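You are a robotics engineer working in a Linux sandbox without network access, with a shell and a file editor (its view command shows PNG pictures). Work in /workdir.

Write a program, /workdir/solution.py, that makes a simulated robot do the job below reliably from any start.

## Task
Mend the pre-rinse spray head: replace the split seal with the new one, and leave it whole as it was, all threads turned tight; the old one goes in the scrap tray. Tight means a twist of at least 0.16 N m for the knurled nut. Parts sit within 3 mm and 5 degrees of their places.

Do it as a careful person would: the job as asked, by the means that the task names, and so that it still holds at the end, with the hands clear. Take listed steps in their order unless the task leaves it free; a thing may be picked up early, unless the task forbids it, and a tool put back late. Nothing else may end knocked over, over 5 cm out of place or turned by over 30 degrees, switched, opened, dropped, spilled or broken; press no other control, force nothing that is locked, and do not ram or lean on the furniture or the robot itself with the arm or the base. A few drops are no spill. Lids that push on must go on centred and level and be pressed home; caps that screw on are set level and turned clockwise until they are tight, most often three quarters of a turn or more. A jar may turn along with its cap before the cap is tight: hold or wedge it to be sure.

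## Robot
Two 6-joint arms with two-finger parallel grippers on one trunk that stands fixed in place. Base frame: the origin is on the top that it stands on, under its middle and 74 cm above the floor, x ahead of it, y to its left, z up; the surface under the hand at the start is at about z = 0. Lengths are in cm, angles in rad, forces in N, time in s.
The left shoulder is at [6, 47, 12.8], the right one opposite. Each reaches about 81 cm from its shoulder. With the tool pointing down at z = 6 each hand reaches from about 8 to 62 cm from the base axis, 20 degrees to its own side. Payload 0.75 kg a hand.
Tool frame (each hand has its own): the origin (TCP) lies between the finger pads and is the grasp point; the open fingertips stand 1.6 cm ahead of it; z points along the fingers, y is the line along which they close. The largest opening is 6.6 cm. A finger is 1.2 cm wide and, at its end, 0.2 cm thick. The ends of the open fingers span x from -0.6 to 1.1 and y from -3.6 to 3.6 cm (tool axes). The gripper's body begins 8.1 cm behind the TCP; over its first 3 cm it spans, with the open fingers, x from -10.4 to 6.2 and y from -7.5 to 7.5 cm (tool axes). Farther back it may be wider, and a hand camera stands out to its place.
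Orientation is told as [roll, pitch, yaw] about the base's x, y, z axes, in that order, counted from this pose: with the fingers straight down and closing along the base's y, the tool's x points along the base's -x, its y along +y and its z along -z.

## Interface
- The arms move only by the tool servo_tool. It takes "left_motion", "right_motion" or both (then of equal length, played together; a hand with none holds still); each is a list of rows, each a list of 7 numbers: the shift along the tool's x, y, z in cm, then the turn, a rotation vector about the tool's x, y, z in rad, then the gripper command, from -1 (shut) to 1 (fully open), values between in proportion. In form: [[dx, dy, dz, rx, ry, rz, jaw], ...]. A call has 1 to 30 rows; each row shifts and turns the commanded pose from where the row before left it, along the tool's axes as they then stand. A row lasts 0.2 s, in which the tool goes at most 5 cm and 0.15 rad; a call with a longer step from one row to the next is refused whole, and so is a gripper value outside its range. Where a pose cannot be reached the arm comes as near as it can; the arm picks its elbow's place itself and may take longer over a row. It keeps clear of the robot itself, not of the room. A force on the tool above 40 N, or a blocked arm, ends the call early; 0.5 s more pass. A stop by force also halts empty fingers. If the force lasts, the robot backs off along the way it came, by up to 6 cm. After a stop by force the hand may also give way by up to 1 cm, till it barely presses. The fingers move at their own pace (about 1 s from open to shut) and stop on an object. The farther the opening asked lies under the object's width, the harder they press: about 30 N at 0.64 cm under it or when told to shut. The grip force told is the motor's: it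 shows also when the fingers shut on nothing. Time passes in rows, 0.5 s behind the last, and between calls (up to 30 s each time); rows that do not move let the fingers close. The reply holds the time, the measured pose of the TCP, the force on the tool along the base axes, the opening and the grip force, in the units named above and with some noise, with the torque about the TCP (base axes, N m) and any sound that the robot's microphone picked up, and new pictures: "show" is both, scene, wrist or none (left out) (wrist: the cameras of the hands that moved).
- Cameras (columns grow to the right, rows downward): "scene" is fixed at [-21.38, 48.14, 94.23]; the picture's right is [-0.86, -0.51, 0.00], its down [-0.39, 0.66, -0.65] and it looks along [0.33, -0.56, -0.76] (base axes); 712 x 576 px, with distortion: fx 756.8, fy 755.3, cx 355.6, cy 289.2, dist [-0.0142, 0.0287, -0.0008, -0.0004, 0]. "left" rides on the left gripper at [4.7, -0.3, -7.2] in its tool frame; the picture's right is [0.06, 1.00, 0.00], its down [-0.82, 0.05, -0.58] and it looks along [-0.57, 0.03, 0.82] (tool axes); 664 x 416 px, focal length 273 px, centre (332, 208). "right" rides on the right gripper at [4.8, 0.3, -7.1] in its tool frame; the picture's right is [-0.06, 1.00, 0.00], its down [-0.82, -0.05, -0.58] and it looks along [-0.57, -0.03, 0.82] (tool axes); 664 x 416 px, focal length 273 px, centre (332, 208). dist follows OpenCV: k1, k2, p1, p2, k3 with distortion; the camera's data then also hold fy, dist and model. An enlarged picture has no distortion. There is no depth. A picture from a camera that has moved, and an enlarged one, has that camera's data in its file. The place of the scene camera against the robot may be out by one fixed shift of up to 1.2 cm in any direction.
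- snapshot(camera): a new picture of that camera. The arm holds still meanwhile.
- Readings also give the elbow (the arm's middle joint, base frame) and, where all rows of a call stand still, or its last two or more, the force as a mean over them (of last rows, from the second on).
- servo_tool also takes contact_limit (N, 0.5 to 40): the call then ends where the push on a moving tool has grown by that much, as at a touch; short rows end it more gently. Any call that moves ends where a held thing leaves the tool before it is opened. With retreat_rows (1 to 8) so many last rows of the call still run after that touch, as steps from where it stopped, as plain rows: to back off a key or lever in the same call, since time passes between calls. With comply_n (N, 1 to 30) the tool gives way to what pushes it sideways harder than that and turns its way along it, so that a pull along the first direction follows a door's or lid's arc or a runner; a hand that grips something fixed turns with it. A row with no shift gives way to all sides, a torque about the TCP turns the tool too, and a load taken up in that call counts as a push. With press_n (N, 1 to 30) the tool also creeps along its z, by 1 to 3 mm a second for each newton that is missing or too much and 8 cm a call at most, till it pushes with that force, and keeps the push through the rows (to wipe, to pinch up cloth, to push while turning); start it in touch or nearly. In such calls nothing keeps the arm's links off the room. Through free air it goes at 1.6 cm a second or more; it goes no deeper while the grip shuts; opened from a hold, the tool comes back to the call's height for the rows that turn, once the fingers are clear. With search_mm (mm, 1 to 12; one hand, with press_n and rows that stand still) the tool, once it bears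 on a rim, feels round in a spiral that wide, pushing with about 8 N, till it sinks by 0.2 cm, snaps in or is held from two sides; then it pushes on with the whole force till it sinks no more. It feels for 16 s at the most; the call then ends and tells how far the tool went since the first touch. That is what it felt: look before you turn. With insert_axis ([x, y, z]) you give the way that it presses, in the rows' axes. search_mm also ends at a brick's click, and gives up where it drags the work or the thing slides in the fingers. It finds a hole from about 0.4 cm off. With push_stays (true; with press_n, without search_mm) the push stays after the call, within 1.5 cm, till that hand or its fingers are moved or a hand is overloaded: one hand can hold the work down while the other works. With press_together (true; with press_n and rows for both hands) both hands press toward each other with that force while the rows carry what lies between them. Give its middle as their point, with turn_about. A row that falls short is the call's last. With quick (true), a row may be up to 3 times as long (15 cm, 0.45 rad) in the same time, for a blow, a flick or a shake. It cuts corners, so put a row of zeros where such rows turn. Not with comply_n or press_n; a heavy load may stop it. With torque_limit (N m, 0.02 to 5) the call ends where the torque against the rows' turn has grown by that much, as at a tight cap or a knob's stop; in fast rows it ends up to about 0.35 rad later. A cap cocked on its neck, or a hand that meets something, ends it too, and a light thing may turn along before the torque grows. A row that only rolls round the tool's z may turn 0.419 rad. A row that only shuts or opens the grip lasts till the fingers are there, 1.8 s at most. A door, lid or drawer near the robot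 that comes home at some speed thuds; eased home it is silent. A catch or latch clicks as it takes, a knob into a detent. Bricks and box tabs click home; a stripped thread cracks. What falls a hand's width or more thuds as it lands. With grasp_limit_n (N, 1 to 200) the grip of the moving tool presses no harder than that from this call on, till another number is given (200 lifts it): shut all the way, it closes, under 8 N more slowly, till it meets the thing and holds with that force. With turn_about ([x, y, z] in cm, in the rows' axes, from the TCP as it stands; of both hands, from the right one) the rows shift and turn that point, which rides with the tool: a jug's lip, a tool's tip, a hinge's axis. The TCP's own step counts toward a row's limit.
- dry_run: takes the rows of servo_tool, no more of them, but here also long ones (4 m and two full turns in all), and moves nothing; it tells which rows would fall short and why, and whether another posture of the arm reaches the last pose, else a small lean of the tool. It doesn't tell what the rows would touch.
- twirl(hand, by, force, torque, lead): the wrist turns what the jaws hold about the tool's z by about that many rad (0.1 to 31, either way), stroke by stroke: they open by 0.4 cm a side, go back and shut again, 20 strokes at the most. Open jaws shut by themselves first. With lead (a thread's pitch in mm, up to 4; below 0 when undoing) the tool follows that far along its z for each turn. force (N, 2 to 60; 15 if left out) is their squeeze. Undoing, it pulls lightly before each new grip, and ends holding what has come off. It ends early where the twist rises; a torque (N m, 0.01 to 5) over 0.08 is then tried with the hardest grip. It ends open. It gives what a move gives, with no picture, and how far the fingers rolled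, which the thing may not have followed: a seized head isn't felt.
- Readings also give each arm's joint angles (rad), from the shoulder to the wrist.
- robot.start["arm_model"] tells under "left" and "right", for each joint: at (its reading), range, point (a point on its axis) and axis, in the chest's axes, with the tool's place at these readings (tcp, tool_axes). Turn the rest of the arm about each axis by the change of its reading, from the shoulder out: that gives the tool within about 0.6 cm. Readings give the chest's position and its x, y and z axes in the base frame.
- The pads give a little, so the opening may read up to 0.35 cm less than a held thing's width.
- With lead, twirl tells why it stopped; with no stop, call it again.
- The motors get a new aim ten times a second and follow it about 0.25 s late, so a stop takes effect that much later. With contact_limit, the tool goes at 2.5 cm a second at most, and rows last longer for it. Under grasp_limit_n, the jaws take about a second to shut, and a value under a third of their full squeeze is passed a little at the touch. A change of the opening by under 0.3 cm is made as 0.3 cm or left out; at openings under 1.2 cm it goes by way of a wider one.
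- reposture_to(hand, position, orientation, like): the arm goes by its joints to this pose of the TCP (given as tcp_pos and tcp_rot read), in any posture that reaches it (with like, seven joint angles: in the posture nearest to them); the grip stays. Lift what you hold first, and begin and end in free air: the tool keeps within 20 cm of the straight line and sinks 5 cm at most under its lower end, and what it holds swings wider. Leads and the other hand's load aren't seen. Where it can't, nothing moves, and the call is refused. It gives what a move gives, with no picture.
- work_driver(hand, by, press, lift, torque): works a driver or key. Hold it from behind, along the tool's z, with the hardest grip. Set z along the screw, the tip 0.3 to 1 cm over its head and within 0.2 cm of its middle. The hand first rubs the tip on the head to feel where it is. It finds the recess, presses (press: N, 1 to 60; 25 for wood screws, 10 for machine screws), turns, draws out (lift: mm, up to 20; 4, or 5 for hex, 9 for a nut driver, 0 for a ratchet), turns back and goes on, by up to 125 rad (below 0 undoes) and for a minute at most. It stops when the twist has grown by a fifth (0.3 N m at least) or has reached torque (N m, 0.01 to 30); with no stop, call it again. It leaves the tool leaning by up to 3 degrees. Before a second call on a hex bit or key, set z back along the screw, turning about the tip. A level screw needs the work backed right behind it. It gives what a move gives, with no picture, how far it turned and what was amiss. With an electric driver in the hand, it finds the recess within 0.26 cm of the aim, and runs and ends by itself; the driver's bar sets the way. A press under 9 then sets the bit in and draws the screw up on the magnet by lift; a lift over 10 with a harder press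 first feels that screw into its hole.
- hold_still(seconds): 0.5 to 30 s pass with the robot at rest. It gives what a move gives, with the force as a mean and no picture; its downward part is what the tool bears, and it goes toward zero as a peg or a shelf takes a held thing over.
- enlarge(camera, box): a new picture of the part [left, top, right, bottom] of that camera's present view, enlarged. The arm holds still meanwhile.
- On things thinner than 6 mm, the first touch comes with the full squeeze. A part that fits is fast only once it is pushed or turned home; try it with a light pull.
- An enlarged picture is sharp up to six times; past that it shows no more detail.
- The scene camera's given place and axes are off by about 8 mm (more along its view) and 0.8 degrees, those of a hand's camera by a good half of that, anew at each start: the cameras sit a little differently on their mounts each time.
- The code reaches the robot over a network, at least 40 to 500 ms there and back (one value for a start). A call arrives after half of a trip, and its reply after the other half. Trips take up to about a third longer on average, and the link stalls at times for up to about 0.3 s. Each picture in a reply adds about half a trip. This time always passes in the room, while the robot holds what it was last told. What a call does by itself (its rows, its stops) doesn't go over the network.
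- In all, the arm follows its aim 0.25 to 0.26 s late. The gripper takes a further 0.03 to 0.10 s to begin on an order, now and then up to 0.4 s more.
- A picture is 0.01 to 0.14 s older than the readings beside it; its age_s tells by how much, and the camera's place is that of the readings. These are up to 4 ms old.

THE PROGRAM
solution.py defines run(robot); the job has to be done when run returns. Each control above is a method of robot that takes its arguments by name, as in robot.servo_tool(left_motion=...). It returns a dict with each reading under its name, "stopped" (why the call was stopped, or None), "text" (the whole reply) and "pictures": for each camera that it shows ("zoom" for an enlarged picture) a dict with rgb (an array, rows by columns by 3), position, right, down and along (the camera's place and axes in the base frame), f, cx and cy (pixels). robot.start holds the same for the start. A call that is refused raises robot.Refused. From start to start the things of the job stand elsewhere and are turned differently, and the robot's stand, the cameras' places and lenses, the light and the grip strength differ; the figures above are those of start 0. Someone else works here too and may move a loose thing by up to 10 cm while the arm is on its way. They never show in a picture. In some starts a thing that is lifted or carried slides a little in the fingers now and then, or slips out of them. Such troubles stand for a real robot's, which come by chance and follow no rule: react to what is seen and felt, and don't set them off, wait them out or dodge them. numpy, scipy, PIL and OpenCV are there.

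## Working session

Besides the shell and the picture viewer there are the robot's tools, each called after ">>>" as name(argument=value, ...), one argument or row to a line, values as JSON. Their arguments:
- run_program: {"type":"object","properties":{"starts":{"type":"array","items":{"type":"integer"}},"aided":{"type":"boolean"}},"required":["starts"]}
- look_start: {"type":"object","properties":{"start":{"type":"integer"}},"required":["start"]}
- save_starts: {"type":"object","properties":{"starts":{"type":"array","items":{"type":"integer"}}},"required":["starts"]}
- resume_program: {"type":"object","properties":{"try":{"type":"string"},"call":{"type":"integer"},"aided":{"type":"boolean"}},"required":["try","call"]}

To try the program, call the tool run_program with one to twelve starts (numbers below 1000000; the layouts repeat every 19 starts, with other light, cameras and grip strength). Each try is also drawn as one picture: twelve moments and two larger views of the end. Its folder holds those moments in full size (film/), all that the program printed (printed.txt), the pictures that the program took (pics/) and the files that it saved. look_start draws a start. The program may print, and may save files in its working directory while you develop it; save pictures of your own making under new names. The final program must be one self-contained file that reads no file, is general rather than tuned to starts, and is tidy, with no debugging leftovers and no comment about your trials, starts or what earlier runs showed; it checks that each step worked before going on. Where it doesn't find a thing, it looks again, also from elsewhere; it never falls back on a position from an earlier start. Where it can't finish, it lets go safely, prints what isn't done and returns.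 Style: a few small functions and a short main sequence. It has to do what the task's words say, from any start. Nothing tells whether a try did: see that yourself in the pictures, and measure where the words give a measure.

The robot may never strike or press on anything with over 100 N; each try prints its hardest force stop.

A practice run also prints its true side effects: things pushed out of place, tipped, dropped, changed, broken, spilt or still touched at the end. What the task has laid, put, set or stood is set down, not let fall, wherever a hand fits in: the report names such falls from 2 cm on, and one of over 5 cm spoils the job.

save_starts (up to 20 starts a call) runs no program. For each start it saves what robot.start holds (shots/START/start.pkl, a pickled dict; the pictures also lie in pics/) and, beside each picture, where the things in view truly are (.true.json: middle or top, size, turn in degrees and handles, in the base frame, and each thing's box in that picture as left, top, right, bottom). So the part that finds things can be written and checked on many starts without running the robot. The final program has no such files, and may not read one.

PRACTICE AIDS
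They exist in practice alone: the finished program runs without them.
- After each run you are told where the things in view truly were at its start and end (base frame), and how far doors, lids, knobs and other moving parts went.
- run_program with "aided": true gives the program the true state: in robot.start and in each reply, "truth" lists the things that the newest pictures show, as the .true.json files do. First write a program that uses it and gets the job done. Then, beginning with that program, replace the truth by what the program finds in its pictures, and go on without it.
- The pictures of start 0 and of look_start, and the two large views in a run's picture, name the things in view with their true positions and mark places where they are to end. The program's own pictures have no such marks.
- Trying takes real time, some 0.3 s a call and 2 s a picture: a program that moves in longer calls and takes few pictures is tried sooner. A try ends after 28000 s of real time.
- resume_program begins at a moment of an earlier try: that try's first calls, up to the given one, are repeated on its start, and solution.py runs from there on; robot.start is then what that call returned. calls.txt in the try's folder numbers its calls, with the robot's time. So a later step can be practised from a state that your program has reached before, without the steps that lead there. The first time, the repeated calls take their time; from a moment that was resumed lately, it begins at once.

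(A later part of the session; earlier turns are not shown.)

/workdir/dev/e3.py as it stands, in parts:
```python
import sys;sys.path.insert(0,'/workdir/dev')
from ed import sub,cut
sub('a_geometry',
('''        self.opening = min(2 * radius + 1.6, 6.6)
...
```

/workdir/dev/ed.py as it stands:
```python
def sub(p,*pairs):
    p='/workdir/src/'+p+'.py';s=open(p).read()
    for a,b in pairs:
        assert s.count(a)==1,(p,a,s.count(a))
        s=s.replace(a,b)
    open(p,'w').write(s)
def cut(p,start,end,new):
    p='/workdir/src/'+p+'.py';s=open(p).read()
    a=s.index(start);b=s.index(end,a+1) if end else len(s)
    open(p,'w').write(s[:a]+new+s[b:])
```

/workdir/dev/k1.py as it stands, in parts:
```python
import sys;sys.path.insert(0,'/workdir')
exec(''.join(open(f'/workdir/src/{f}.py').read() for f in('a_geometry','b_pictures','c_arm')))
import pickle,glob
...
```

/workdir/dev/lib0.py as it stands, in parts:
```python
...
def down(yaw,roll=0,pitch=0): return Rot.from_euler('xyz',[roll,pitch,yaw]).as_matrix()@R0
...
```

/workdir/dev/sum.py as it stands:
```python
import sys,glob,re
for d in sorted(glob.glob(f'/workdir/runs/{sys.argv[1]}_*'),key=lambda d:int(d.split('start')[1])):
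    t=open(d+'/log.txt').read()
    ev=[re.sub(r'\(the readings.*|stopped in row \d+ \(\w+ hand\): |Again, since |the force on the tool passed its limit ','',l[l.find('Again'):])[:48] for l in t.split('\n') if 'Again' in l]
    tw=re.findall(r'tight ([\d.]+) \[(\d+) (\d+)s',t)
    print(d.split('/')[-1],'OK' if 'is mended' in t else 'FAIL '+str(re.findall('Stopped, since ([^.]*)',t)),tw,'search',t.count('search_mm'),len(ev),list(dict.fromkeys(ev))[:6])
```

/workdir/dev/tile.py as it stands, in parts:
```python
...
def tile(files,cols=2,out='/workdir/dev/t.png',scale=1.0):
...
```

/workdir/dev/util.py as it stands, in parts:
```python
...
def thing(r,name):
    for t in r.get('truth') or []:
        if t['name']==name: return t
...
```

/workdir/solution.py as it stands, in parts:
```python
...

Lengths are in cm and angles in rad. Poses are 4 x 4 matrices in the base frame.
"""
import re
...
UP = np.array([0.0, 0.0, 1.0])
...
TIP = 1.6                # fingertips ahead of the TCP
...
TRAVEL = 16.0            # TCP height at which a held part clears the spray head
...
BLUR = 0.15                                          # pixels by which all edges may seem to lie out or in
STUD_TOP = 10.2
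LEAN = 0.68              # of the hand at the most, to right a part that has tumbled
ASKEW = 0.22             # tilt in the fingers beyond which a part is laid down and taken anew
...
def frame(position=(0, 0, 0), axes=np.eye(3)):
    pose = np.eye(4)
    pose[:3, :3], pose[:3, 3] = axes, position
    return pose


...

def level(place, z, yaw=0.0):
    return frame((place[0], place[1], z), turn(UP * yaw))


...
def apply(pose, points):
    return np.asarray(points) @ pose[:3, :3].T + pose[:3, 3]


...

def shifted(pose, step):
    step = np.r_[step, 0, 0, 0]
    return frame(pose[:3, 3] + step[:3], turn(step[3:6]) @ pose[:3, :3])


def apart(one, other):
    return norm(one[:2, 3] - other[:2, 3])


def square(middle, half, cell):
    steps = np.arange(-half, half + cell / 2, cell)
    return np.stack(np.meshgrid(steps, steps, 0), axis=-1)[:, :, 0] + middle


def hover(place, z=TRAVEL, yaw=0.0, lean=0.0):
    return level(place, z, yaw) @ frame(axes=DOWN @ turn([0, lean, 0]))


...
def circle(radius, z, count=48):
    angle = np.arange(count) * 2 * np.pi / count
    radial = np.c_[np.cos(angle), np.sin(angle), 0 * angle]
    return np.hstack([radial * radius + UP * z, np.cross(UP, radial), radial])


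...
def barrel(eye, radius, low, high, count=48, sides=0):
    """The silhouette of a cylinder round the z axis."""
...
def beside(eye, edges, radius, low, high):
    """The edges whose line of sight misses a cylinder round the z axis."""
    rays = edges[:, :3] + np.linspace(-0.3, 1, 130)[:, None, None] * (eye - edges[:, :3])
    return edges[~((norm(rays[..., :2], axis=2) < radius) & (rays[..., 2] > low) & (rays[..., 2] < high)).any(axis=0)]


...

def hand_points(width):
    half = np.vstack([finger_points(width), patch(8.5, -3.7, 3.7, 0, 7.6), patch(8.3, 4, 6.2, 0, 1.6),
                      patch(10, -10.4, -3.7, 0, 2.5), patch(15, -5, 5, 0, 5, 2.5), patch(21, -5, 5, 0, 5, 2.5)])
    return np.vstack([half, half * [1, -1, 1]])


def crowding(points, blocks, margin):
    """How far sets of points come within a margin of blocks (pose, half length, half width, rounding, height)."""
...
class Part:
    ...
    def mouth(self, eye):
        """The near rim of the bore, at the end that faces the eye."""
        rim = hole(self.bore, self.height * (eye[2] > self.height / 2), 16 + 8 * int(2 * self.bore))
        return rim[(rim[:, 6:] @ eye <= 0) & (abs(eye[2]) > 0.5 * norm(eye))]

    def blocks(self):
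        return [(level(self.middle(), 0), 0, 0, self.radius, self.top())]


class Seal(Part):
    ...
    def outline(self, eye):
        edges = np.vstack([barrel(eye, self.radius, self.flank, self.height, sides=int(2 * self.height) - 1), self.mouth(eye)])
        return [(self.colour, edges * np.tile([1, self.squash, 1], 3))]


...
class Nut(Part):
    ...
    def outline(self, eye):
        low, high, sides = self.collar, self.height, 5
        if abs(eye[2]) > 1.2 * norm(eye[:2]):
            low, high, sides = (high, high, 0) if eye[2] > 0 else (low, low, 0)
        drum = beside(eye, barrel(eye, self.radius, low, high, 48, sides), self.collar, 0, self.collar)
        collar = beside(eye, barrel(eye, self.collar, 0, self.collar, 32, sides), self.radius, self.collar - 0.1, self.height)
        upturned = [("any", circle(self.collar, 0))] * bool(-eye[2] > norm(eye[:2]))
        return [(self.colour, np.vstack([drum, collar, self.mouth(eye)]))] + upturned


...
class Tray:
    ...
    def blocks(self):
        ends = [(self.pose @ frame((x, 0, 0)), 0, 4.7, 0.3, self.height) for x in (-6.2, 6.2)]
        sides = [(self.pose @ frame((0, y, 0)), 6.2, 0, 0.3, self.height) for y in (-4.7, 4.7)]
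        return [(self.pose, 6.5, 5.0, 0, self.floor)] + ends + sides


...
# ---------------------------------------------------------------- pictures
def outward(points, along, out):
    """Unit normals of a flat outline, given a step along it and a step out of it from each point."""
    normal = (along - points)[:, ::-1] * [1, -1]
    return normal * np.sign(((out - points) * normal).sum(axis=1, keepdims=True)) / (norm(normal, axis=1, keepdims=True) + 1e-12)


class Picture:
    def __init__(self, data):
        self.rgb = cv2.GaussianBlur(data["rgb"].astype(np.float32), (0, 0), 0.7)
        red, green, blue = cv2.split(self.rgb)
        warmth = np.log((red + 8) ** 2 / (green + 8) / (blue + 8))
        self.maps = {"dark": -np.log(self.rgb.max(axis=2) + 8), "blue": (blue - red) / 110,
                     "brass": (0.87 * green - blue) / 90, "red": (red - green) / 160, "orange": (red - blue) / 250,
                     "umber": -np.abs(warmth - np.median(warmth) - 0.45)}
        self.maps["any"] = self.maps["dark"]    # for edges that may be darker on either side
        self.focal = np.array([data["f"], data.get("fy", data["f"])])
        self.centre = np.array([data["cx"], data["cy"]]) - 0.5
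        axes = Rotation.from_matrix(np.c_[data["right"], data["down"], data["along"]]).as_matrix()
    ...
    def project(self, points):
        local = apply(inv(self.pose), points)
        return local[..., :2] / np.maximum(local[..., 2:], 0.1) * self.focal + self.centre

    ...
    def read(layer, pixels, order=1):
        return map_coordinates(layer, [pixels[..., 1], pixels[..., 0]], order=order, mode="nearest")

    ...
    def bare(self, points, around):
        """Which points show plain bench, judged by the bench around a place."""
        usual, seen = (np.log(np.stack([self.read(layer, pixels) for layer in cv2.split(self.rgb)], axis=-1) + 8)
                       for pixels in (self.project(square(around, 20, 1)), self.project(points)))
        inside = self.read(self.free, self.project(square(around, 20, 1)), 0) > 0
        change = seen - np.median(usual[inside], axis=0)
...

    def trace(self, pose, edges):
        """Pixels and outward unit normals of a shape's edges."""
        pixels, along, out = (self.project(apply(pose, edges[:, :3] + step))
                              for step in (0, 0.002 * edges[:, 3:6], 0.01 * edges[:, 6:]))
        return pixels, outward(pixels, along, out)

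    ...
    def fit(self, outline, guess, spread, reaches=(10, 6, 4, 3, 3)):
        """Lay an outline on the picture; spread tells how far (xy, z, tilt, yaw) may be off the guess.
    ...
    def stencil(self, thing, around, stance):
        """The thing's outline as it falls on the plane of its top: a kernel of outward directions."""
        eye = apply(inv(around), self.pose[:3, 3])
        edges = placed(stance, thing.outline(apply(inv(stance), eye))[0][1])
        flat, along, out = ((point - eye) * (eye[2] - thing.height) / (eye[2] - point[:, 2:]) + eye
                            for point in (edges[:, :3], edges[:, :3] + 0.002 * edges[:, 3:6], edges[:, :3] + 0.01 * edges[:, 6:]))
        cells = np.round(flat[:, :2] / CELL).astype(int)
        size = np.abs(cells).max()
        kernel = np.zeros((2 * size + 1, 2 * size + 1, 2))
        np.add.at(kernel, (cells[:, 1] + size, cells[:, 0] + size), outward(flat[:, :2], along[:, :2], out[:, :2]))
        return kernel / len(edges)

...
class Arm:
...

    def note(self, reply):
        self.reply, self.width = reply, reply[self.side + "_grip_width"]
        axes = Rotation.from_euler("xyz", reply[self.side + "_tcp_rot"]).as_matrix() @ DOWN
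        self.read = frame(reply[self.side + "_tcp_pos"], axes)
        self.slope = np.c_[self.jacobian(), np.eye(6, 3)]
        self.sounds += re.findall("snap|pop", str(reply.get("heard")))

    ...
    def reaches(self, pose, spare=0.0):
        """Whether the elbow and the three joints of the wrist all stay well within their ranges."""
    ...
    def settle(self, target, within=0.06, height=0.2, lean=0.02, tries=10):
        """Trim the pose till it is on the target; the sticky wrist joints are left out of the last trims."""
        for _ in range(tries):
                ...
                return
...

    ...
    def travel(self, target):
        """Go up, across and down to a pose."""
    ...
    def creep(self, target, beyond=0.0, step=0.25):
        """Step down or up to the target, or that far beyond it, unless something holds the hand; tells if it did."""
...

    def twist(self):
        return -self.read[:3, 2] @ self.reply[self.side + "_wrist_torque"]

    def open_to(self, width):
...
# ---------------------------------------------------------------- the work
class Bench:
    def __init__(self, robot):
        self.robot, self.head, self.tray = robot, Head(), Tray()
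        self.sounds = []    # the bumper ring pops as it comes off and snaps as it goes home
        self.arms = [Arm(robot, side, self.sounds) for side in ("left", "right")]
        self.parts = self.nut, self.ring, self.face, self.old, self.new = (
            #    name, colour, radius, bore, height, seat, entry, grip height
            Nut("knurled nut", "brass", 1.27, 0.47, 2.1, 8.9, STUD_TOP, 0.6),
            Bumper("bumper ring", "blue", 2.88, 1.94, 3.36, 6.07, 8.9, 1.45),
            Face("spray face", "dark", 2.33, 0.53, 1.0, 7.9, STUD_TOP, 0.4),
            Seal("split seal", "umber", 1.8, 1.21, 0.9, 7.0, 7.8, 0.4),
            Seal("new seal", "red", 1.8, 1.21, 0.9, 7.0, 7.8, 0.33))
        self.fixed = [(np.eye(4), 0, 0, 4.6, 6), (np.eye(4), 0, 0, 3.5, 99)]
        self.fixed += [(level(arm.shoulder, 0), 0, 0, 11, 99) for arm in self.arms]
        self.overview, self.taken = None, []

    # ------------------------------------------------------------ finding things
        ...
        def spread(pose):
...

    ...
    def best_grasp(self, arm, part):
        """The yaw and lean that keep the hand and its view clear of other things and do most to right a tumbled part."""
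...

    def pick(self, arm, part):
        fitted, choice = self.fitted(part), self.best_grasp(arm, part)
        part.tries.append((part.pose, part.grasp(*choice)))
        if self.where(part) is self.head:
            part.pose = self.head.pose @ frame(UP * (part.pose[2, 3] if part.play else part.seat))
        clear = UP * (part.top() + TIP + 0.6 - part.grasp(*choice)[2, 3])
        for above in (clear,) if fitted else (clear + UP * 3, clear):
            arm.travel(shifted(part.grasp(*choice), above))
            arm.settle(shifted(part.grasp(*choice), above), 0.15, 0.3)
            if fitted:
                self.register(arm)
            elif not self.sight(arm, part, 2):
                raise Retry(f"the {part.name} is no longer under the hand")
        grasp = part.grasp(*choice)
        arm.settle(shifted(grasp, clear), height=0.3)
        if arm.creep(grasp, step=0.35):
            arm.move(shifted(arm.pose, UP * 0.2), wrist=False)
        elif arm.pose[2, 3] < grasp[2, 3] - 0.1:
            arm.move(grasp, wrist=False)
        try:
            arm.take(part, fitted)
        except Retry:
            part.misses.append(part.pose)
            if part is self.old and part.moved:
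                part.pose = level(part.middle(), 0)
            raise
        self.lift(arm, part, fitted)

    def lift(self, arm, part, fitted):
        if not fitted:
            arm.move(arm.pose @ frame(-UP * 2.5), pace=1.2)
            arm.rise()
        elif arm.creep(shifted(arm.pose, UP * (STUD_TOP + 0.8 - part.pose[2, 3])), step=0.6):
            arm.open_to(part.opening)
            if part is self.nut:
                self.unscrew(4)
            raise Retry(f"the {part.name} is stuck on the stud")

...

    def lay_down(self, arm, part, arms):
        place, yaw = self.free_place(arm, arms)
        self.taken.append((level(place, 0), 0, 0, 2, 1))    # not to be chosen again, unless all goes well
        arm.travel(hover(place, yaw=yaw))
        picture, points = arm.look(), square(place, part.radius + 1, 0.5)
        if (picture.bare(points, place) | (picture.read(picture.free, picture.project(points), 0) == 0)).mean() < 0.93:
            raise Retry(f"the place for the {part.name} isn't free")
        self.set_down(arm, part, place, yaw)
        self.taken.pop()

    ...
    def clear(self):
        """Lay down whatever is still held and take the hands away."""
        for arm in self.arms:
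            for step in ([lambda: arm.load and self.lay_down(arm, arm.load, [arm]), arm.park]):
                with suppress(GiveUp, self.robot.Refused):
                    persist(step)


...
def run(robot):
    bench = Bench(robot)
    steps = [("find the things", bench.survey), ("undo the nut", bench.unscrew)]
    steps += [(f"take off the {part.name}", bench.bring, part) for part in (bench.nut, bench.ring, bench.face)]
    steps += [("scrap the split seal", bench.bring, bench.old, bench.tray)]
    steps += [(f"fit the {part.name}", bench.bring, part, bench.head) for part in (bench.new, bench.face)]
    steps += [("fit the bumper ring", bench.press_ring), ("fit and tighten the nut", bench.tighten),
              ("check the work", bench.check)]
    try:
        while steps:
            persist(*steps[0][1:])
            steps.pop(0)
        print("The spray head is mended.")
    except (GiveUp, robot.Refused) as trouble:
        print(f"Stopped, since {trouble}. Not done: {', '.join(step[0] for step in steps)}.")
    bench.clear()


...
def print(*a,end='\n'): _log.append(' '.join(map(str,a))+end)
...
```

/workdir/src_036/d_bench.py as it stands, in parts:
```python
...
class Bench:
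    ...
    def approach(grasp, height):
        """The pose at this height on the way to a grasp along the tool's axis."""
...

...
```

>>> run_program(
  starts=[136,137,138,139,140,141,142,143,144,145,146,147],
)

```text
start 136: the program ran to its end; ended at 970 s after 756 calls; force stops 0; side effects: none; picture: runs/064_start136/film.png
truly, at the start (base frame, cm): new seal middle [25.4, -6.5, 0.5], turned 41.0 degrees; spray face middle [17.5, -3.0, 8.4], turned -90.0 degrees; bumper ring middle [17.5, -3.0, 7.7], turned -90.0 degrees; knurled nut middle [17.5, -3.0, 9.9], turned -90.0 degrees; spray scrap top [13.7, 11.7, 0.4], turned -74.0 degrees; leaflet middle [46.2, -8.4, 13.3], turned -75.0 degrees; scrap tray middle [13.7, 11.7, 1.3], turned -74.0 degrees
truly, at the end (base frame, cm): spray face middle [17.5, -3.1, 8.4], turned -101.0 degrees; bumper ring middle [17.5, -3.0, 7.7], turned -89.0 degrees; knurled nut middle [17.5, -3.0, 9.9], turned 71.0 degrees; split seal middle [13.6, 11.7, 0.9], turned -78.0 degrees; spray scrap top [13.7, 11.7, 0.4], turned -74.0 degrees; tap spares box middle [56.5, -49.0, 5.0], turned -95.0 degrees
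Again, since the knurled nut is no longer under the hand.
The spray head is mended.

start 137: the program ran to its end; ended at 1109 s after 815 calls; force stops 0; side effects: none; picture: runs/064_start137/film.png
truly, at the start (base frame, cm): new seal middle [30.7, -15.0, 0.5], turned 177.0 degrees; spray face middle [22.5, 7.0, 8.4], turned -90.0 degrees; bumper ring middle [22.5, 7.0, 7.7], turned -90.0 degrees; knurled nut middle [22.5, 7.0, 9.9], turned -90.0 degrees; spray scrap top [27.4, 20.9, 0.4], turned -109.0 degrees; scrap tray middle [27.4, 20.9, 1.3], turned -109.0 degrees; leaflet middle [55.2, -4.4, 13.3], turned -99.0 degrees; tap spares box middle [61.5, -39.0, 5.0], turned -95.0 degrees
truly, at the end (base frame, cm): spray face middle [22.5, 7.0, 8.4], turned -41.0 degrees; bumper ring middle [22.5, 7.0, 7.7], turned -91.0 degrees; knurled nut middle [22.5, 7.0, 9.9], turned 105.0 degrees; split seal middle [27.3, 21.1, 0.9], turned -104.0 degrees; spray scrap top [27.4, 20.9, 0.4], turned -109.0 degrees; scrap tray middle [27.4, 20.9, 1.3], turned -109.0 degrees; tap spares box middle [61.5, -39.0, 5.0], turned -95.0 degrees
Again, since the spray face is no longer under the hand.
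The spray head is mended.

start 138: the program ran to its end; ended at 886 s after 729 calls; force stops 0; side effects: none; picture: runs/064_start138/film.png
truly, at the start (base frame, cm): new seal middle [11.9, -28.9, 0.5], turned 62.0 degrees; spray face middle [12.5, -8.0, 8.4], turned -90.0 degrees; bumper ring middle [12.5, -8.0, 7.7], turned -90.0 degrees; knurled nut middle [12.5, -8.0, 9.9], turned -90.0 degrees; spray scrap top [15.2, 8.3, 0.4], turned -104.0 degrees; tap spares box middle [51.5, -54.0, 5.0], turned -95.0 degrees
truly, at the end (base frame, cm): spray face middle [12.4, -8.0, 8.4], turned -89.0 degrees; bumper ring middle [12.5, -8.0, 7.7], turned -94.0 degrees; knurled nut middle [12.5, -8.0, 9.9], turned 66.0 degrees; split seal middle [15.0, 8.4, 0.9], turned -105.0 degrees; spray scrap top [15.2, 8.3, 0.4], turned -104.0 degrees; tap spares box middle [51.5, -54.0, 5.0], turned -95.0 degrees
The spray head is mended.

start 139: the program ran to its end; ended at 1102 s after 718 calls; force stops 0; side effects: none; picture: runs/064_start139/film.png
truly, at the start (base frame, cm): new seal middle [5.5, -11.7, 0.5], turned 90.0 degrees; spray face middle [12.5, 2.0, 8.4], turned -90.0 degrees; bumper ring middle [12.5, 2.0, 7.7], turned -90.0 degrees; knurled nut middle [12.5, 2.0, 9.9], turned -90.0 degrees; spray scrap top [6.4, 22.8, 0.4], turned -96.0 degrees; leaflet middle [44.4, -4.4, 13.3], turned -80.0 degrees; scrap tray middle [6.4, 22.8, 1.3], turned -96.0 degrees
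truly, at the end (base frame, cm): spray face middle [12.6, 2.0, 8.4], turned -90.0 degrees; bumper ring middle [12.5, 2.0, 7.7], turned -106.0 degrees; knurled nut middle [12.5, 2.0, 9.9], turned 107.0 degrees; split seal middle [6.3, 23.0, 0.9], turned -91.0 degrees; spray scrap top [6.4, 22.8, 0.4], turned -96.0 degrees; tap spares box middle [51.5, -44.0, 5.0], turned -95.0 degrees; scrap tray middle [6.4, 22.8, 1.3], turned -96.0 degrees
The spray head is mended.

start 140: the program ran to its end; ended at 818 s after 723 calls; force stops 0; side effects: none; picture: runs/064_start140/film.png
truly, at the start (base frame, cm): new seal middle [10.6, -21.4, 0.5], turned -161.0 degrees; spray face middle [22.5, 2.0, 8.4], turned -90.0 degrees; bumper ring middle [22.5, 2.0, 7.7], turned -90.0 degrees; knurled nut middle [22.5, 2.0, 9.9], turned -90.0 degrees; spray scrap top [14.6, 22.5, 0.4], turned -87.0 degrees; leaflet middle [57.9, -2.9, 13.3], turned -96.0 degrees; scrap tray middle [14.6, 22.5, 1.3], turned -87.0 degrees
truly, at the end (base frame, cm): spray face middle [22.5, 2.1, 8.4], turned -88.0 degrees; bumper ring middle [22.5, 2.0, 7.7], turned -93.0 degrees; knurled nut middle [22.5, 2.0, 9.9], turned 112.0 degrees; split seal middle [14.5, 22.6, 0.9], turned -76.0 degrees; spray scrap top [14.6, 22.5, 0.4], turned -87.0 degrees; scrap tray middle [14.6, 22.5, 1.3], turned -87.0 degrees; tap spares box middle [61.5, -44.0, 5.0], turned -95.0 degrees
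The spray head is mended.

start 141: the program ran to its end; ended at 1210 s after 844 calls; force stops 0; side effects: none; picture: runs/064_start141/film.png
truly, at the start (base frame, cm): new seal middle [29.5, -17.4, 0.5], turned 41.0 degrees; spray face middle [27.5, -8.0, 8.4], turned -90.0 degrees; bumper ring middle [27.5, -8.0, 7.7], turned -90.0 degrees; knurled nut middle [27.5, -8.0, 9.9], turned -90.0 degrees; spray scrap top [35.7, 22.9, 0.4], turned -97.0 degrees; scrap tray middle [35.7, 22.9, 1.3], turned -97.0 degrees; leaflet middle [66.7, 0.0, 13.3], turned -93.0 degrees
truly, at the end (base frame, cm): spray face middle [27.5, -8.0, 8.4], turned -96.0 degrees; bumper ring middle [27.5, -8.0, 7.7], turned -90.0 degrees; knurled nut middle [27.5, -8.0, 9.9], turned 99.0 degrees; split seal middle [35.4, 23.0, 0.9], turned -48.0 degrees; spray scrap top [35.7, 22.9, 0.4], turned -97.0 degrees; scrap tray middle [35.7, 22.9, 1.3], turned -97.0 degrees
Again, since the split seal is no longer under the hand.
The spray head is mended.

start 142: the program ran to its end; ended at 1075 s after 753 calls; force stops 0; side effects: none; picture: runs/064_start142/film.png
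truly, at the start (base frame, cm): new seal middle [30.3, -14.0, 0.5], turned 179.0 degrees; spray face middle [27.5, -3.0, 8.4], turned -90.0 degrees; bumper ring middle [27.5, -3.0, 7.7], turned -90.0 degrees; knurled nut middle [27.5, -3.0, 9.9], turned -90.0 degrees; spray scrap top [18.2, 11.6, 0.4], turned -53.0 degrees; scrap tray middle [18.2, 11.6, 1.3], turned -53.0 degrees; leaflet middle [58.4, 5.7, 13.3], turned -102.0 degrees
truly, at the end (base frame, cm): spray face middle [27.5, -3.1, 8.4], turned -23.0 degrees; bumper ring middle [27.5, -3.0, 7.7], turned -92.0 degrees; knurled nut middle [27.5, -3.0, 9.9], turned 113.0 degrees; split seal middle [18.1, 11.6, 0.9], turned -107.0 degrees; spray scrap top [18.2, 11.6, 0.4], turned -53.0 degrees; tap spares box middle [66.5, -49.0, 5.0], turned -95.0 degrees
Again, since the spray face wasn't where it was last seen.
The spray head is mended.

start 143: the program ran to its end; ended at 1145 s after 730 calls; force stops 0; side effects: none; picture: runs/064_start143/film.png
truly, at the start (base frame, cm): new seal middle [15.8, -15.7, 0.5], turned -110.0 degrees; spray face middle [22.5, -13.0, 8.4], turned -90.0 degrees; bumper ring middle [22.5, -13.0, 7.7], turned -90.0 degrees; knurled nut middle [22.5, -13.0, 9.9], turned -90.0 degrees; spray scrap top [16.1, 6.0, 0.4], turned -91.0 degrees; tap spares box middle [61.5, -59.0, 5.0], turned -95.0 degrees; leaflet middle [48.2, -1.4, 13.3], turned -72.0 degrees
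truly, at the end (base frame, cm): spray face middle [22.4, -12.9, 8.4], turned -92.0 degrees; bumper ring middle [22.5, -13.0, 7.7], turned -95.0 degrees; knurled nut middle [22.5, -13.0, 9.9], turned 104.0 degrees; split seal middle [15.8, 5.9, 0.9], turned -102.0 degrees; spray scrap top [16.1, 6.0, 0.4], turned -91.0 degrees; tap spares box middle [61.5, -59.0, 5.0], turned -95.0 degrees
Again, since the bumper ring slipped out of the fingers.
The spray head is mended.

start 144: the program ran to its end; ended at 1034 s after 750 calls; force stops 0; side effects: none; picture: runs/064_start144/film.png
truly, at the start (base frame, cm): new seal middle [23.6, -19.6, 0.5], turned -61.0 degrees; spray face middle [12.5, -3.0, 8.4], turned -90.0 degrees; bumper ring middle [12.5, -3.0, 7.7], turned -90.0 degrees; knurled nut middle [12.5, -3.0, 9.9], turned -90.0 degrees; spray scrap top [7.9, 26.0, 0.4], turned -105.0 degrees; leaflet middle [51.1, -8.9, 13.3], turned -93.0 degrees; scrap tray middle [7.9, 26.0, 1.3], turned -105.0 degrees; tap spares box middle [51.5, -49.0, 5.0], turned -95.0 degrees
truly, at the end (base frame, cm): spray face middle [12.6, -3.0, 8.4], turned -152.0 degrees; bumper ring middle [12.5, -3.0, 7.7], turned -90.0 degrees; knurled nut middle [12.5, -3.0, 9.9], turned 77.0 degrees; split seal middle [7.9, 26.2, 0.9], turned -77.0 degrees; spray scrap top [7.9, 26.0, 0.4], turned -105.0 degrees; tap spares box middle [51.5, -49.0, 5.0], turned -95.0 degrees; scrap tray middle [7.9, 26.0, 1.3], turned -105.0 degrees
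Again, since the spray face wasn't where it was last seen.
The spray head is mended.

start 145: the program ran to its end; ended at 1283 s after 875 calls; force stops 0; side effects: none; picture: runs/064_start145/film.png
truly, at the start (base frame, cm): new seal middle [20.1, -10.7, 0.5], turned -40.0 degrees; spray face middle [27.5, -13.0, 8.4], turned -90.0 degrees; bumper ring middle [27.5, -13.0, 7.7], turned -90.0 degrees; knurled nut middle [27.5, -13.0, 9.9], turned -90.0 degrees; spray scrap top [24.1, 15.1, 0.4], turned -77.0 degrees; scrap tray middle [24.1, 15.1, 1.3], turned -77.0 degrees; leaflet middle [60.9, -7.3, 13.3], turned -96.0 degrees
truly, at the end (base frame, cm): spray face middle [27.5, -13.0, 8.4], turned -95.0 degrees; bumper ring middle [27.5, -13.0, 7.7], turned -87.0 degrees; knurled nut middle [27.5, -13.0, 9.9], turned -78.0 degrees; split seal middle [23.9, 15.2, 0.9], turned -77.0 degrees; spray scrap top [24.1, 15.1, 0.4], turned -77.0 degrees; scrap tray middle [24.1, 15.1, 1.3], turned -77.0 degrees
Again, since the place for the bumper ring isn't free.
Again, since the knurled nut slipped out of the fingers.
The spray head is mended.

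start 146: the program ran to its end; ended at 872 s after 722 calls; force stops 0; side effects: none; picture: runs/064_start146/film.png
truly, at the start (base frame, cm): new seal middle [13.5, -11.2, 0.5], turned -158.0 degrees; spray face middle [32.5, -8.0, 8.4], turned -90.0 degrees; bumper ring middle [32.5, -8.0, 7.7], turned -90.0 degrees; knurled nut middle [32.5, -8.0, 9.9], turned -90.0 degrees; spray scrap top [22.9, 5.4, 0.4], turned -120.0 degrees; scrap tray middle [22.9, 5.4, 1.3], turned -120.0 degrees; leaflet middle [59.5, -14.4, 13.3], turned -107.0 degrees
truly, at the end (base frame, cm): spray face middle [32.5, -8.0, 8.4], turned -99.0 degrees; bumper ring middle [32.5, -8.0, 7.7], turned -90.0 degrees; knurled nut middle [32.5, -8.0, 9.9], turned 87.0 degrees; split seal middle [22.7, 5.3, 0.9], turned -88.0 degrees; spray scrap top [22.9, 5.4, 0.4], turned -120.0 degrees
The spray head is mended.

start 147: the program ran to its end; ended at 893 s after 679 calls; force stops 0; side effects: none; picture: runs/064_start147/film.png
truly, at the start (base frame, cm): new seal middle [12.6, -9.2, 0.5], turned 152.0 degrees; spray face middle [22.5, 2.0, 8.4], turned -90.0 degrees; bumper ring middle [22.5, 2.0, 7.7], turned -90.0 degrees; knurled nut middle [22.5, 2.0, 9.9], turned -90.0 degrees; spray scrap top [19.7, 31.0, 0.4], turned -116.0 degrees; scrap tray middle [19.7, 31.0, 1.3], turned -116.0 degrees; leaflet middle [56.7, 3.6, 13.3], turned -87.0 degrees; tap spares box middle [61.5, -44.0, 5.0], turned -95.0 degrees
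truly, at the end (base frame, cm): spray face middle [22.5, 2.1, 8.4], turned -93.0 degrees; bumper ring middle [22.5, 2.0, 7.7], turned -91.0 degrees; knurled nut middle [22.5, 2.0, 9.9], turned 106.0 degrees; split seal middle [19.5, 31.1, 0.9], turned -91.0 degrees; spray scrap top [19.7, 31.0, 0.4], turned -116.0 degrees; scrap tray middle [19.7, 31.0, 1.3], turned -116.0 degrees; tap spares box middle [61.5, -44.0, 5.0], turned -95.0 degrees
The spray head is mended.
```

```bash
cd /workdir; python3 dev/sum.py 064 | cut -c1-150; for s in 063_start132 063_start133 064_start138; do echo == $s; grep -E "^\(" runs/$s/log.txt | cut -c1-420; done
```

```text
064_start136 OK [('0.4', '733', '930')] search 1 1 ['the knurled nut is no longer under the hand.']
064_start137 OK [('0.31', '800', '1086')] search 2 1 ['the spray face is no longer under the hand.']
064_start138 OK [('0.3', '706', '849')] search 2 0 []
064_start139 OK [('0.31', '702', '1074')] search 1 0 []
064_start140 OK [('0.28', '706', '796')] search 0 0 []
064_start141 OK [('0.39', '821', '1170')] search 2 1 ['the split seal is no longer under the hand.']
064_start142 OK [('0.32', '728', '1030')] search 1 1 ["the spray face wasn't where it was last seen."]
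064_start143 OK [('0.27', '708', '1103')] search 1 1 ['the bumper ring slipped out of the fingers.']
064_start144 OK [('0.35', '728', '994')] search 1 1 ["the spray face wasn't where it was last seen."]
064_start145 OK [('0.35', '851', '1239')] search 0 2 ["the place for the bumper ring isn't free.", 'the knurled nut slipped out of the fingers.']
064_start146 OK [('0.3', '700', '835')] search 1 0 []
064_start147 OK [('0.34', '663', '868')] search 1 0 []
== 063_start132
(-0.02) (-0.11) (-0.09) (-0.07) (-0.04) (-0.01) (0.12) (0.13) (0.25) (0.27) (0.32) (0.37) (0.43) (0.48) (0.49) (0.51)   find right knurled nut [132 201s]
(0.54) 0.08 (0.46) 0.01 (0.41) -0.01 (0.32) 0.05 (0.34) 0.05 (0.29) 0.10 (0.23) 0.06 (0.19) 0.08 (0.09) 0.05 (0.10) 0.06 (0.05) 0.06 (0.00) 0.02 (-0.05) 0.11 (-0.07) 0.00 (-0.09) -0.17 (-0.13) (-0.05) 0.25 0.24 0.25 0.26 0.32 0.35 
== 063_start133
(-0.01) (-0.06) (0.02) (0.05) (0.09) (0.13) (0.17) (0.21) (0.24) (0.30) (0.31) (0.38) (0.43) (0.49) (0.50) (0.55)   find right knurled nut [141 206s]
(0.58) 0.10 (0.50) 0.04 (0.44) 0.05 (0.41) 0.05 (0.36) 0.00 (0.31) 0.03 (0.28) 0.12 (0.17) 0.05 (0.13) 0.03 (0.10) 0.01 (0.12) -0.00 (-0.00) 0.04 (-0.10) 0.04 (-0.02) 0.07 (-0.11) (-0.05) 0.17 0.24 0.27 0.29 0.29 
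== 064_start138
(-0.02) (-0.15) (-0.20) (-0.13) (-0.08) (0.01) (0.05) (0.14) (0.15) (0.22) (0.24) (0.40) (0.38) (0.45) (0.44) (0.55)   find right knurled nut [127 183s]
(0.51) 0.04 (0.45) 0.09 (0.37) 0.02 (0.31) 0.09 (0.31) 0.07 (0.26) 0.04 (0.22) -0.01 (0.15) 0.01 (0.12) 0.08 (0.07) 0.01 (0.05) 0.04 (-0.03) 0.05 (-0.07) 0.02 (-0.08) 0.07 (-0.06) (-0.01) 0.18 0.16 0.16 0.28 0.30 
```

```bash
cd /workdir; rm -rf src_064; cp -r src src_064; dev/mk final; python3 -m pyflakes solution.py 2>&1 | head; awk 'length>120{print FILENAME": "FNR": "length}' src/[a-d]*.py | wc -l; awk 'length>120{print FNR": "$0}' solution.py; python3 - <<'E'
import ast,re,collections
s=open('/workdir/solution.py').read();t=ast.parse(s)
names=collections.Counter(re.findall(r'\w+',s))
for n in ast.walk(t):
    if isinstance(n,(ast.FunctionDef,ast.ClassDef)):
        if names[n.name]<2: print('unused',n.name)
        if isinstance(n,ast.FunctionDef) and n.end_lineno-n.lineno>19: print('long',n.name,n.end_lineno-n.lineno+1)
    if isinstance(n,ast.Name) and isinstance(n.ctx,ast.Store) and names[n.id]<2: print('unused',n.id)
    if isinstance(n,ast.Attribute) and isinstance(n.ctx,ast.Store) and names[n.attr]<2: print('unused',n.attr)
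    if isinstance(n,ast.FunctionDef):
        used={x.id for x in ast.walk(n) if isinstance(x,ast.Name) and isinstance(x.ctx,ast.Load)}
        for a in n.args.args:
            if a.arg not in used and a.arg!='self': print('unused arg',n.name,a.arg)
        for x in ast.walk(n):
            if isinstance(x,ast.Name) and isinstance(x.ctx,ast.Store) and x.id not in used and x.id!='_': print('unused local',n.name,x.id)
E
```

```text
1156 solution.py
python3.13: No module named pyflakes
17
213:         self.misses, self.tries = [], []       # its poses where it wasn't seen; its and the tool's in approaches that failed
254:         edges = np.vstack([barrel(eye, self.radius, self.flank, self.height, sides=int(2 * self.height) - 1), self.mouth(eye)])
273:         collar = beside(eye, barrel(eye, self.collar, 0, self.collar, 32, sides), self.radius, self.collar - 0.1, self.height)
284:             return [(self.colour, circle(self.bore - 0.05, self.height, 16)), ("any", circle(self.radius, self.height, 32))]
322:         """The plate, the jaws, the body, the stud, the handle, its lever, and in steps what leans on the wall beyond it."""
333:     return normal * np.sign(((out - points) * normal).sum(axis=1, keepdims=True)) / (norm(normal, axis=1, keepdims=True) + 1e-12)
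442:                             for point in (edges[:, :3], edges[:, :3] + 0.002 * edges[:, 3:6], edges[:, :3] + 0.01 * edges[:, 6:]))
456:             if len(tried) < 14 and sum(apart(guess, other) < 2.5 and abs(guess[2, 2] - other[2, 2]) < 0.3 for other in tried) < 3:
460:                 fits += [(score * size * match ** 4 / np.exp(2 * (pose - guess)[2, 3] ** 2), pose)] * bool(match > thing.plain)
526:         return 0.3 < np.arccos(wrist[2, 2]) < 2.05 and wrist[0, 2] > 0 and abs(np.arctan2(wrist[2, 1], -wrist[2, 0])) < 2.8
542:         if stopped or norm(gap(self.aim, self.read)[3:]) > 0.12:    # a move that falls short leaves the command there too
890:         """The yaw and lean that keep the hand and its view clear of other things and do most to right a tumbled part."""
904:         cost += [100 * (not (arm.reaches(pose) and arm.reaches(shifted(pose, UP * (TRAVEL - pose[2, 3]))))) for pose in poses]
908:         """A bare place near the head that these arms reach, and a yaw with room for the hand now and at the next grasp."""
912:         places = np.array([place for place in places if place[0] > 3 and all(each.reaches(hover(place), 2) for each in arms)])
919:             missed = [sum(not arm.reaches(shifted(tool, place + UP * z)) for tool in tools for z in (0, TRAVEL - 1 - TIP))
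921:             total = cost + crowding(places[:, None] + shape, self.blocks(arm.load) + self.taken, 2.5) + 20 * np.array(missed)
unused run
long fit 23
long pick 27
long fit_on 27
```

```bash
cd /workdir; python3 - <<'E'
import sys;sys.path.insert(0,'/workdir/dev')
from ed import *
sub('a_geometry',
('''Lengths are in cm and angles in rad. Poses are 4 x 4 matrices in the base frame.
''','''Things are found by laying their outlines on pictures. The vice is the landmark against which each hand's true
pose is measured. Every step looks or feels for its result, and is begun afresh where it went amiss.

Lengths are in cm and angles in rad. Poses are 4 x 4 matrices in the base frame.
'''),
("STUD_TOP = 10.2\nLEAN","STUD_TOP = 10.2          # above the bench\nLEAN"),
("def level(place, z, yaw=0.0):\n",'def level(place, z, yaw=0.0):\n    """An upright pose at a height over a place."""\n'),
("def shifted(pose, step):\n",'def shifted(pose, step):\n    """The pose after a shift and, if the step has six numbers, a turn, both in base axes."""\n'),
("def square(middle, half, cell):\n",'def square(middle, half, cell):\n    """A level grid of points."""\n'),
("def hover(place, z=TRAVEL, yaw=0.0, lean=0.0):\n",'def hover(place, z=TRAVEL, yaw=0.0, lean=0.0):\n    """The tool\'s pose over a place, with the fingers down."""\n'),
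("def hand_points(width):\n",'def hand_points(width):\n    """Points on the fingers, the gripper\'s body, the camera and the wrist."""\n'),
("""        self.misses, self.tries = [], []       # its poses where it wasn't seen; its and the tool's in approaches that failed
""","""        self.misses = []                       # poses at which it wasn't seen
        self.tries = []                        # its pose and the tool's in approaches that failed
"""),
("""        edges = np.vstack([barrel(eye, self.radius, self.flank, self.height, sides=int(2 * self.height) - 1), self.mouth(eye)])
        return [(self.colour, edges * np.tile([1, self.squash, 1], 3))]
""","""        outside = barrel(eye, self.radius, self.flank, self.height, sides=int(2 * self.height) - 1)
        return [(self.colour, np.vstack([outside, self.mouth(eye)]) * np.tile([1, self.squash, 1], 3))]
"""),
("""        drum = beside(eye, barrel(eye, self.radius, low, high, 48, sides), self.collar, 0, self.collar)
        collar = beside(eye, barrel(eye, self.collar, 0, self.collar, 32, sides), self.radius, self.collar - 0.1, self.height)
""","""        drum, collar = barrel(eye, self.radius, low, high, 48, sides), barrel(eye, self.collar, 0, self.collar, 32, sides)
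        drum = beside(eye, drum, self.collar, 0, self.collar)
        collar = beside(eye, collar, self.radius, self.collar - 0.1, self.height)
"""),
("""            return [(self.colour, circle(self.bore - 0.05, self.height, 16)), ("any", circle(self.radius, self.height, 32))]
""","""            bore, rim = circle(self.bore - 0.05, self.height, 16), circle(self.radius, self.height, 32)
            return [(self.colour, bore), ("any", rim)]
"""),
('"""The plate, the jaws, the body, the stud, the handle, its lever, and in steps what leans on the wall beyond it."""',
 '"""The plate, the jaws, the body, the stud, the handle, its lever, and in steps what stands beyond it."""'),
)
sub('b_pictures',
("""    return normal * np.sign(((out - points) * normal).sum(axis=1, keepdims=True)) / (norm(normal, axis=1, keepdims=True) + 1e-12)
""","""    side = np.sign(((out - points) * normal).sum(axis=1, keepdims=True))
    return normal * side / (norm(normal, axis=1, keepdims=True) + 1e-12)
"""),
("class Picture:\n",'class Picture:\n    """A camera\'s picture, as maps in which each kind of thing stands out."""\n\n'),
("""        flat, along, out = ((point - eye) * (eye[2] - thing.height) / (eye[2] - point[:, 2:]) + eye
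                            for point in (edges[:, :3], edges[:, :3] + 0.002 * edges[:, 3:6], edges[:, :3] + 0.01 * edges[:, 6:]))
""","""        flat, along, out = ((point - eye) * (eye[2] - thing.height) / (eye[2] - point[:, 2:]) + eye
                            for point in probes(edges))
"""),
("""        pixels, along, out = (self.project(apply(pose, edges[:, :3] + step))
                              for step in (0, 0.002 * edges[:, 3:6], 0.01 * edges[:, 6:]))
""","""        pixels, along, out = (self.project(apply(pose, points)) for points in probes(edges))
"""),
("def outward(points, along, out):",'''def probes(edges):
    """The points of edges, and those a small step along them and a small step out of them."""
    return [edges[:, :3] + step for step in (0, 0.002 * edges[:, 3:6], 0.01 * edges[:, 6:])]


def outward(points, along, out):'''),
("""            if len(tried) < 14 and sum(apart(guess, other) < 2.5 and abs(guess[2, 2] - other[2, 2]) < 0.3 for other in tried) < 3:
                tried.append(guess)
                pose, match = self.fit(thing.outline, guess, (0.5, *spread(guess), 0.2), thing.reaches)
                size = sum(len(edges) for _, edges in thing.outline(apply(inv(pose), self.pose[:3, 3])))
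                fits += [(score * size * match ** 4 / np.exp(2 * (pose - guess)[2, 3] ** 2), pose)] * bool(match > thing.plain)
""","""            alike = sum(apart(guess, other) < 2.5 and abs(guess[2, 2] - other[2, 2]) < 0.3 for other in tried)
            if len(tried) >= 14 or alike >= 3:
                continue
            tried.append(guess)
            pose, match = self.fit(thing.outline, guess, (0.5, *spread(guess), 0.2), thing.reaches)
            if match > thing.plain:
                size = sum(len(edges) for _, edges in thing.outline(apply(inv(pose), self.pose[:3, 3])))
                fits.append((score * size * match ** 4 / np.exp(2 * (pose - guess)[2, 3] ** 2), pose))
"""),
)
sub('c_arm',
("""        return 0.3 < np.arccos(wrist[2, 2]) < 2.05 and wrist[0, 2] > 0 and abs(np.arctan2(wrist[2, 1], -wrist[2, 0])) < 2.8
""","""        bend, roll = np.arccos(wrist[2, 2]), np.arctan2(wrist[2, 1], -wrist[2, 0])
        return 0.3 < bend < 2.05 and wrist[0, 2] > 0 and abs(roll) < 2.8

    def lifts(self, pose):
        \"\"\"Whether it reaches a pose, and the same pose at the height for travel.\"\"\"
        return self.reaches(pose) and self.reaches(shifted(pose, UP * (TRAVEL - pose[2, 3])))
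"""),
("    # a move that falls short leaves the command there too","    # the command stays where the move ended"),
("    def note(self, reply):\n",'    def note(self, reply):\n        """Take the readings of a reply."""\n'),
("    def twist(self):\n",'    def twist(self):\n        """The torque with which the tool turns something clockwise."""\n'),
)
sub('d_bench',
("class Bench:\n",'class Bench:\n    """What is known of the things on the bench, and the steps of the job."""\n\n'),
("""        self.fixed = [(np.eye(4), 0, 0, 4.6, 6), (np.eye(4), 0, 0, 3.5, 99)]
""","""        self.fixed = [(np.eye(4), 0, 0, 4.6, 6), (np.eye(4), 0, 0, 3.5, 99)]    # the robot's trunk and shoulders
"""),
("""        self.overview, self.taken = None, []
""","""        self.overview = None    # picture of the scene camera
        self.taken = []         # blocks on places that turned out not to be free
"""),
('"""The yaw and lean that keep the hand and its view clear of other things and do most to right a tumbled part."""',
 '"""The yaw and lean that keep the hand and its view clear and do most to right a tumbled part."""'),
("""        cost += [100 * (not (arm.reaches(pose) and arm.reaches(shifted(pose, UP * (TRAVEL - pose[2, 3]))))) for pose in poses]
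""","""        cost += [100 * (not arm.lifts(pose)) for pose in poses]
"""),
('"""A bare place near the head that these arms reach, and a yaw with room for the hand now and at the next grasp."""',
 '"""A bare place near the head that these arms reach, and a yaw with room for the hand now and later."""'),
("""        places = np.array([place for place in places if place[0] > 3 and all(each.reaches(hover(place), 2) for each in arms)])
""","""        places = places[[place[0] > 3 and all(each.reaches(hover(place), 2) for each in arms) for place in places]]
"""),
("""            missed = [sum(not arm.reaches(shifted(tool, place + UP * z)) for tool in tools for z in (0, TRAVEL - 1 - TIP))
                      for place in places]
            total = cost + crowding(places[:, None] + shape, self.blocks(arm.load) + self.taken, 2.5) + 20 * np.array(missed)
""","""            missed = np.array([sum(not arm.lifts(shifted(tool, place)) for tool in tools) for place in places])
            total = cost + crowding(places[:, None] + shape, self.blocks(arm.load) + self.taken, 2.5) + 30 * missed
"""),
("""    def pick(self, arm, part):
        fitted, choice = self.fitted(part), self.best_grasp(arm, part)
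""",'''    def approach(self, arm, part, fitted):
        """Come down close over a part, measuring on the way; gives the tool's pose for the grasp."""
        choice = self.best_grasp(arm, part)
'''),
("""        grasp = part.grasp(*choice)
        arm.settle(shifted(grasp, clear), height=0.3)
        if arm.creep(grasp, step=0.35):
""","""        arm.settle(shifted(part.grasp(*choice), clear), height=0.3)
        return part.grasp(*choice)

    def pick(self, arm, part):
        fitted = self.fitted(part)
        grasp = self.approach(arm, part, fitted)
        if arm.creep(grasp, step=0.35):
"""),
("""            if part is self.old and part.moved:
""","""            if part is self.old and part.moved:    # it isn't on the head after all
"""),
("    def lift(self, arm, part, fitted):\n",'    def lift(self, arm, part, fitted):\n        """Take a gripped part up from the bench, or draw it off the stud."""\n'),
("    def lay_down(self, arm, part, arms):\n",'    def lay_down(self, arm, part, arms):\n        """Lay a part on the bench where these arms reach it, once the hand\'s camera shows the place bare."""\n'),
("""    except (GiveUp, robot.Refused) as trouble:""","""    except (GiveUp, ValueError, robot.Refused) as trouble:"""),
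("suppress(GiveUp, self.robot.Refused)","suppress(GiveUp, ValueError, self.robot.Refused)"),
("            for step in ([lambda: arm.load and self.lay_down(arm, arm.load, [arm]), arm.park]):","            for step in (lambda: arm.load and self.lay_down(arm, arm.load, [arm]), arm.park):"),
)
E
dev/mk final; awk 'length>120{print FNR": "$0}' solution.py
```

```text
1193 solution.py
281:         drum, collar = barrel(eye, self.radius, low, high, 48, sides), barrel(eye, self.collar, 0, self.collar, 32, sides)
```

```bash
cd /workdir; python3 - <<'E'
import sys;sys.path.insert(0,'/workdir/dev')
from ed import *
sub('a_geometry',
("""        drum, collar = barrel(eye, self.radius, low, high, 48, sides), barrel(eye, self.collar, 0, self.collar, 32, sides)
        drum = beside(eye, drum, self.collar, 0, self.collar)
""","""        drum = beside(eye, barrel(eye, self.radius, low, high, 48, sides), self.collar, 0, self.collar)
        collar = barrel(eye, self.collar, 0, self.collar, 32, sides)
"""))
E
dev/mk
```

```text
1309 solution.py
```

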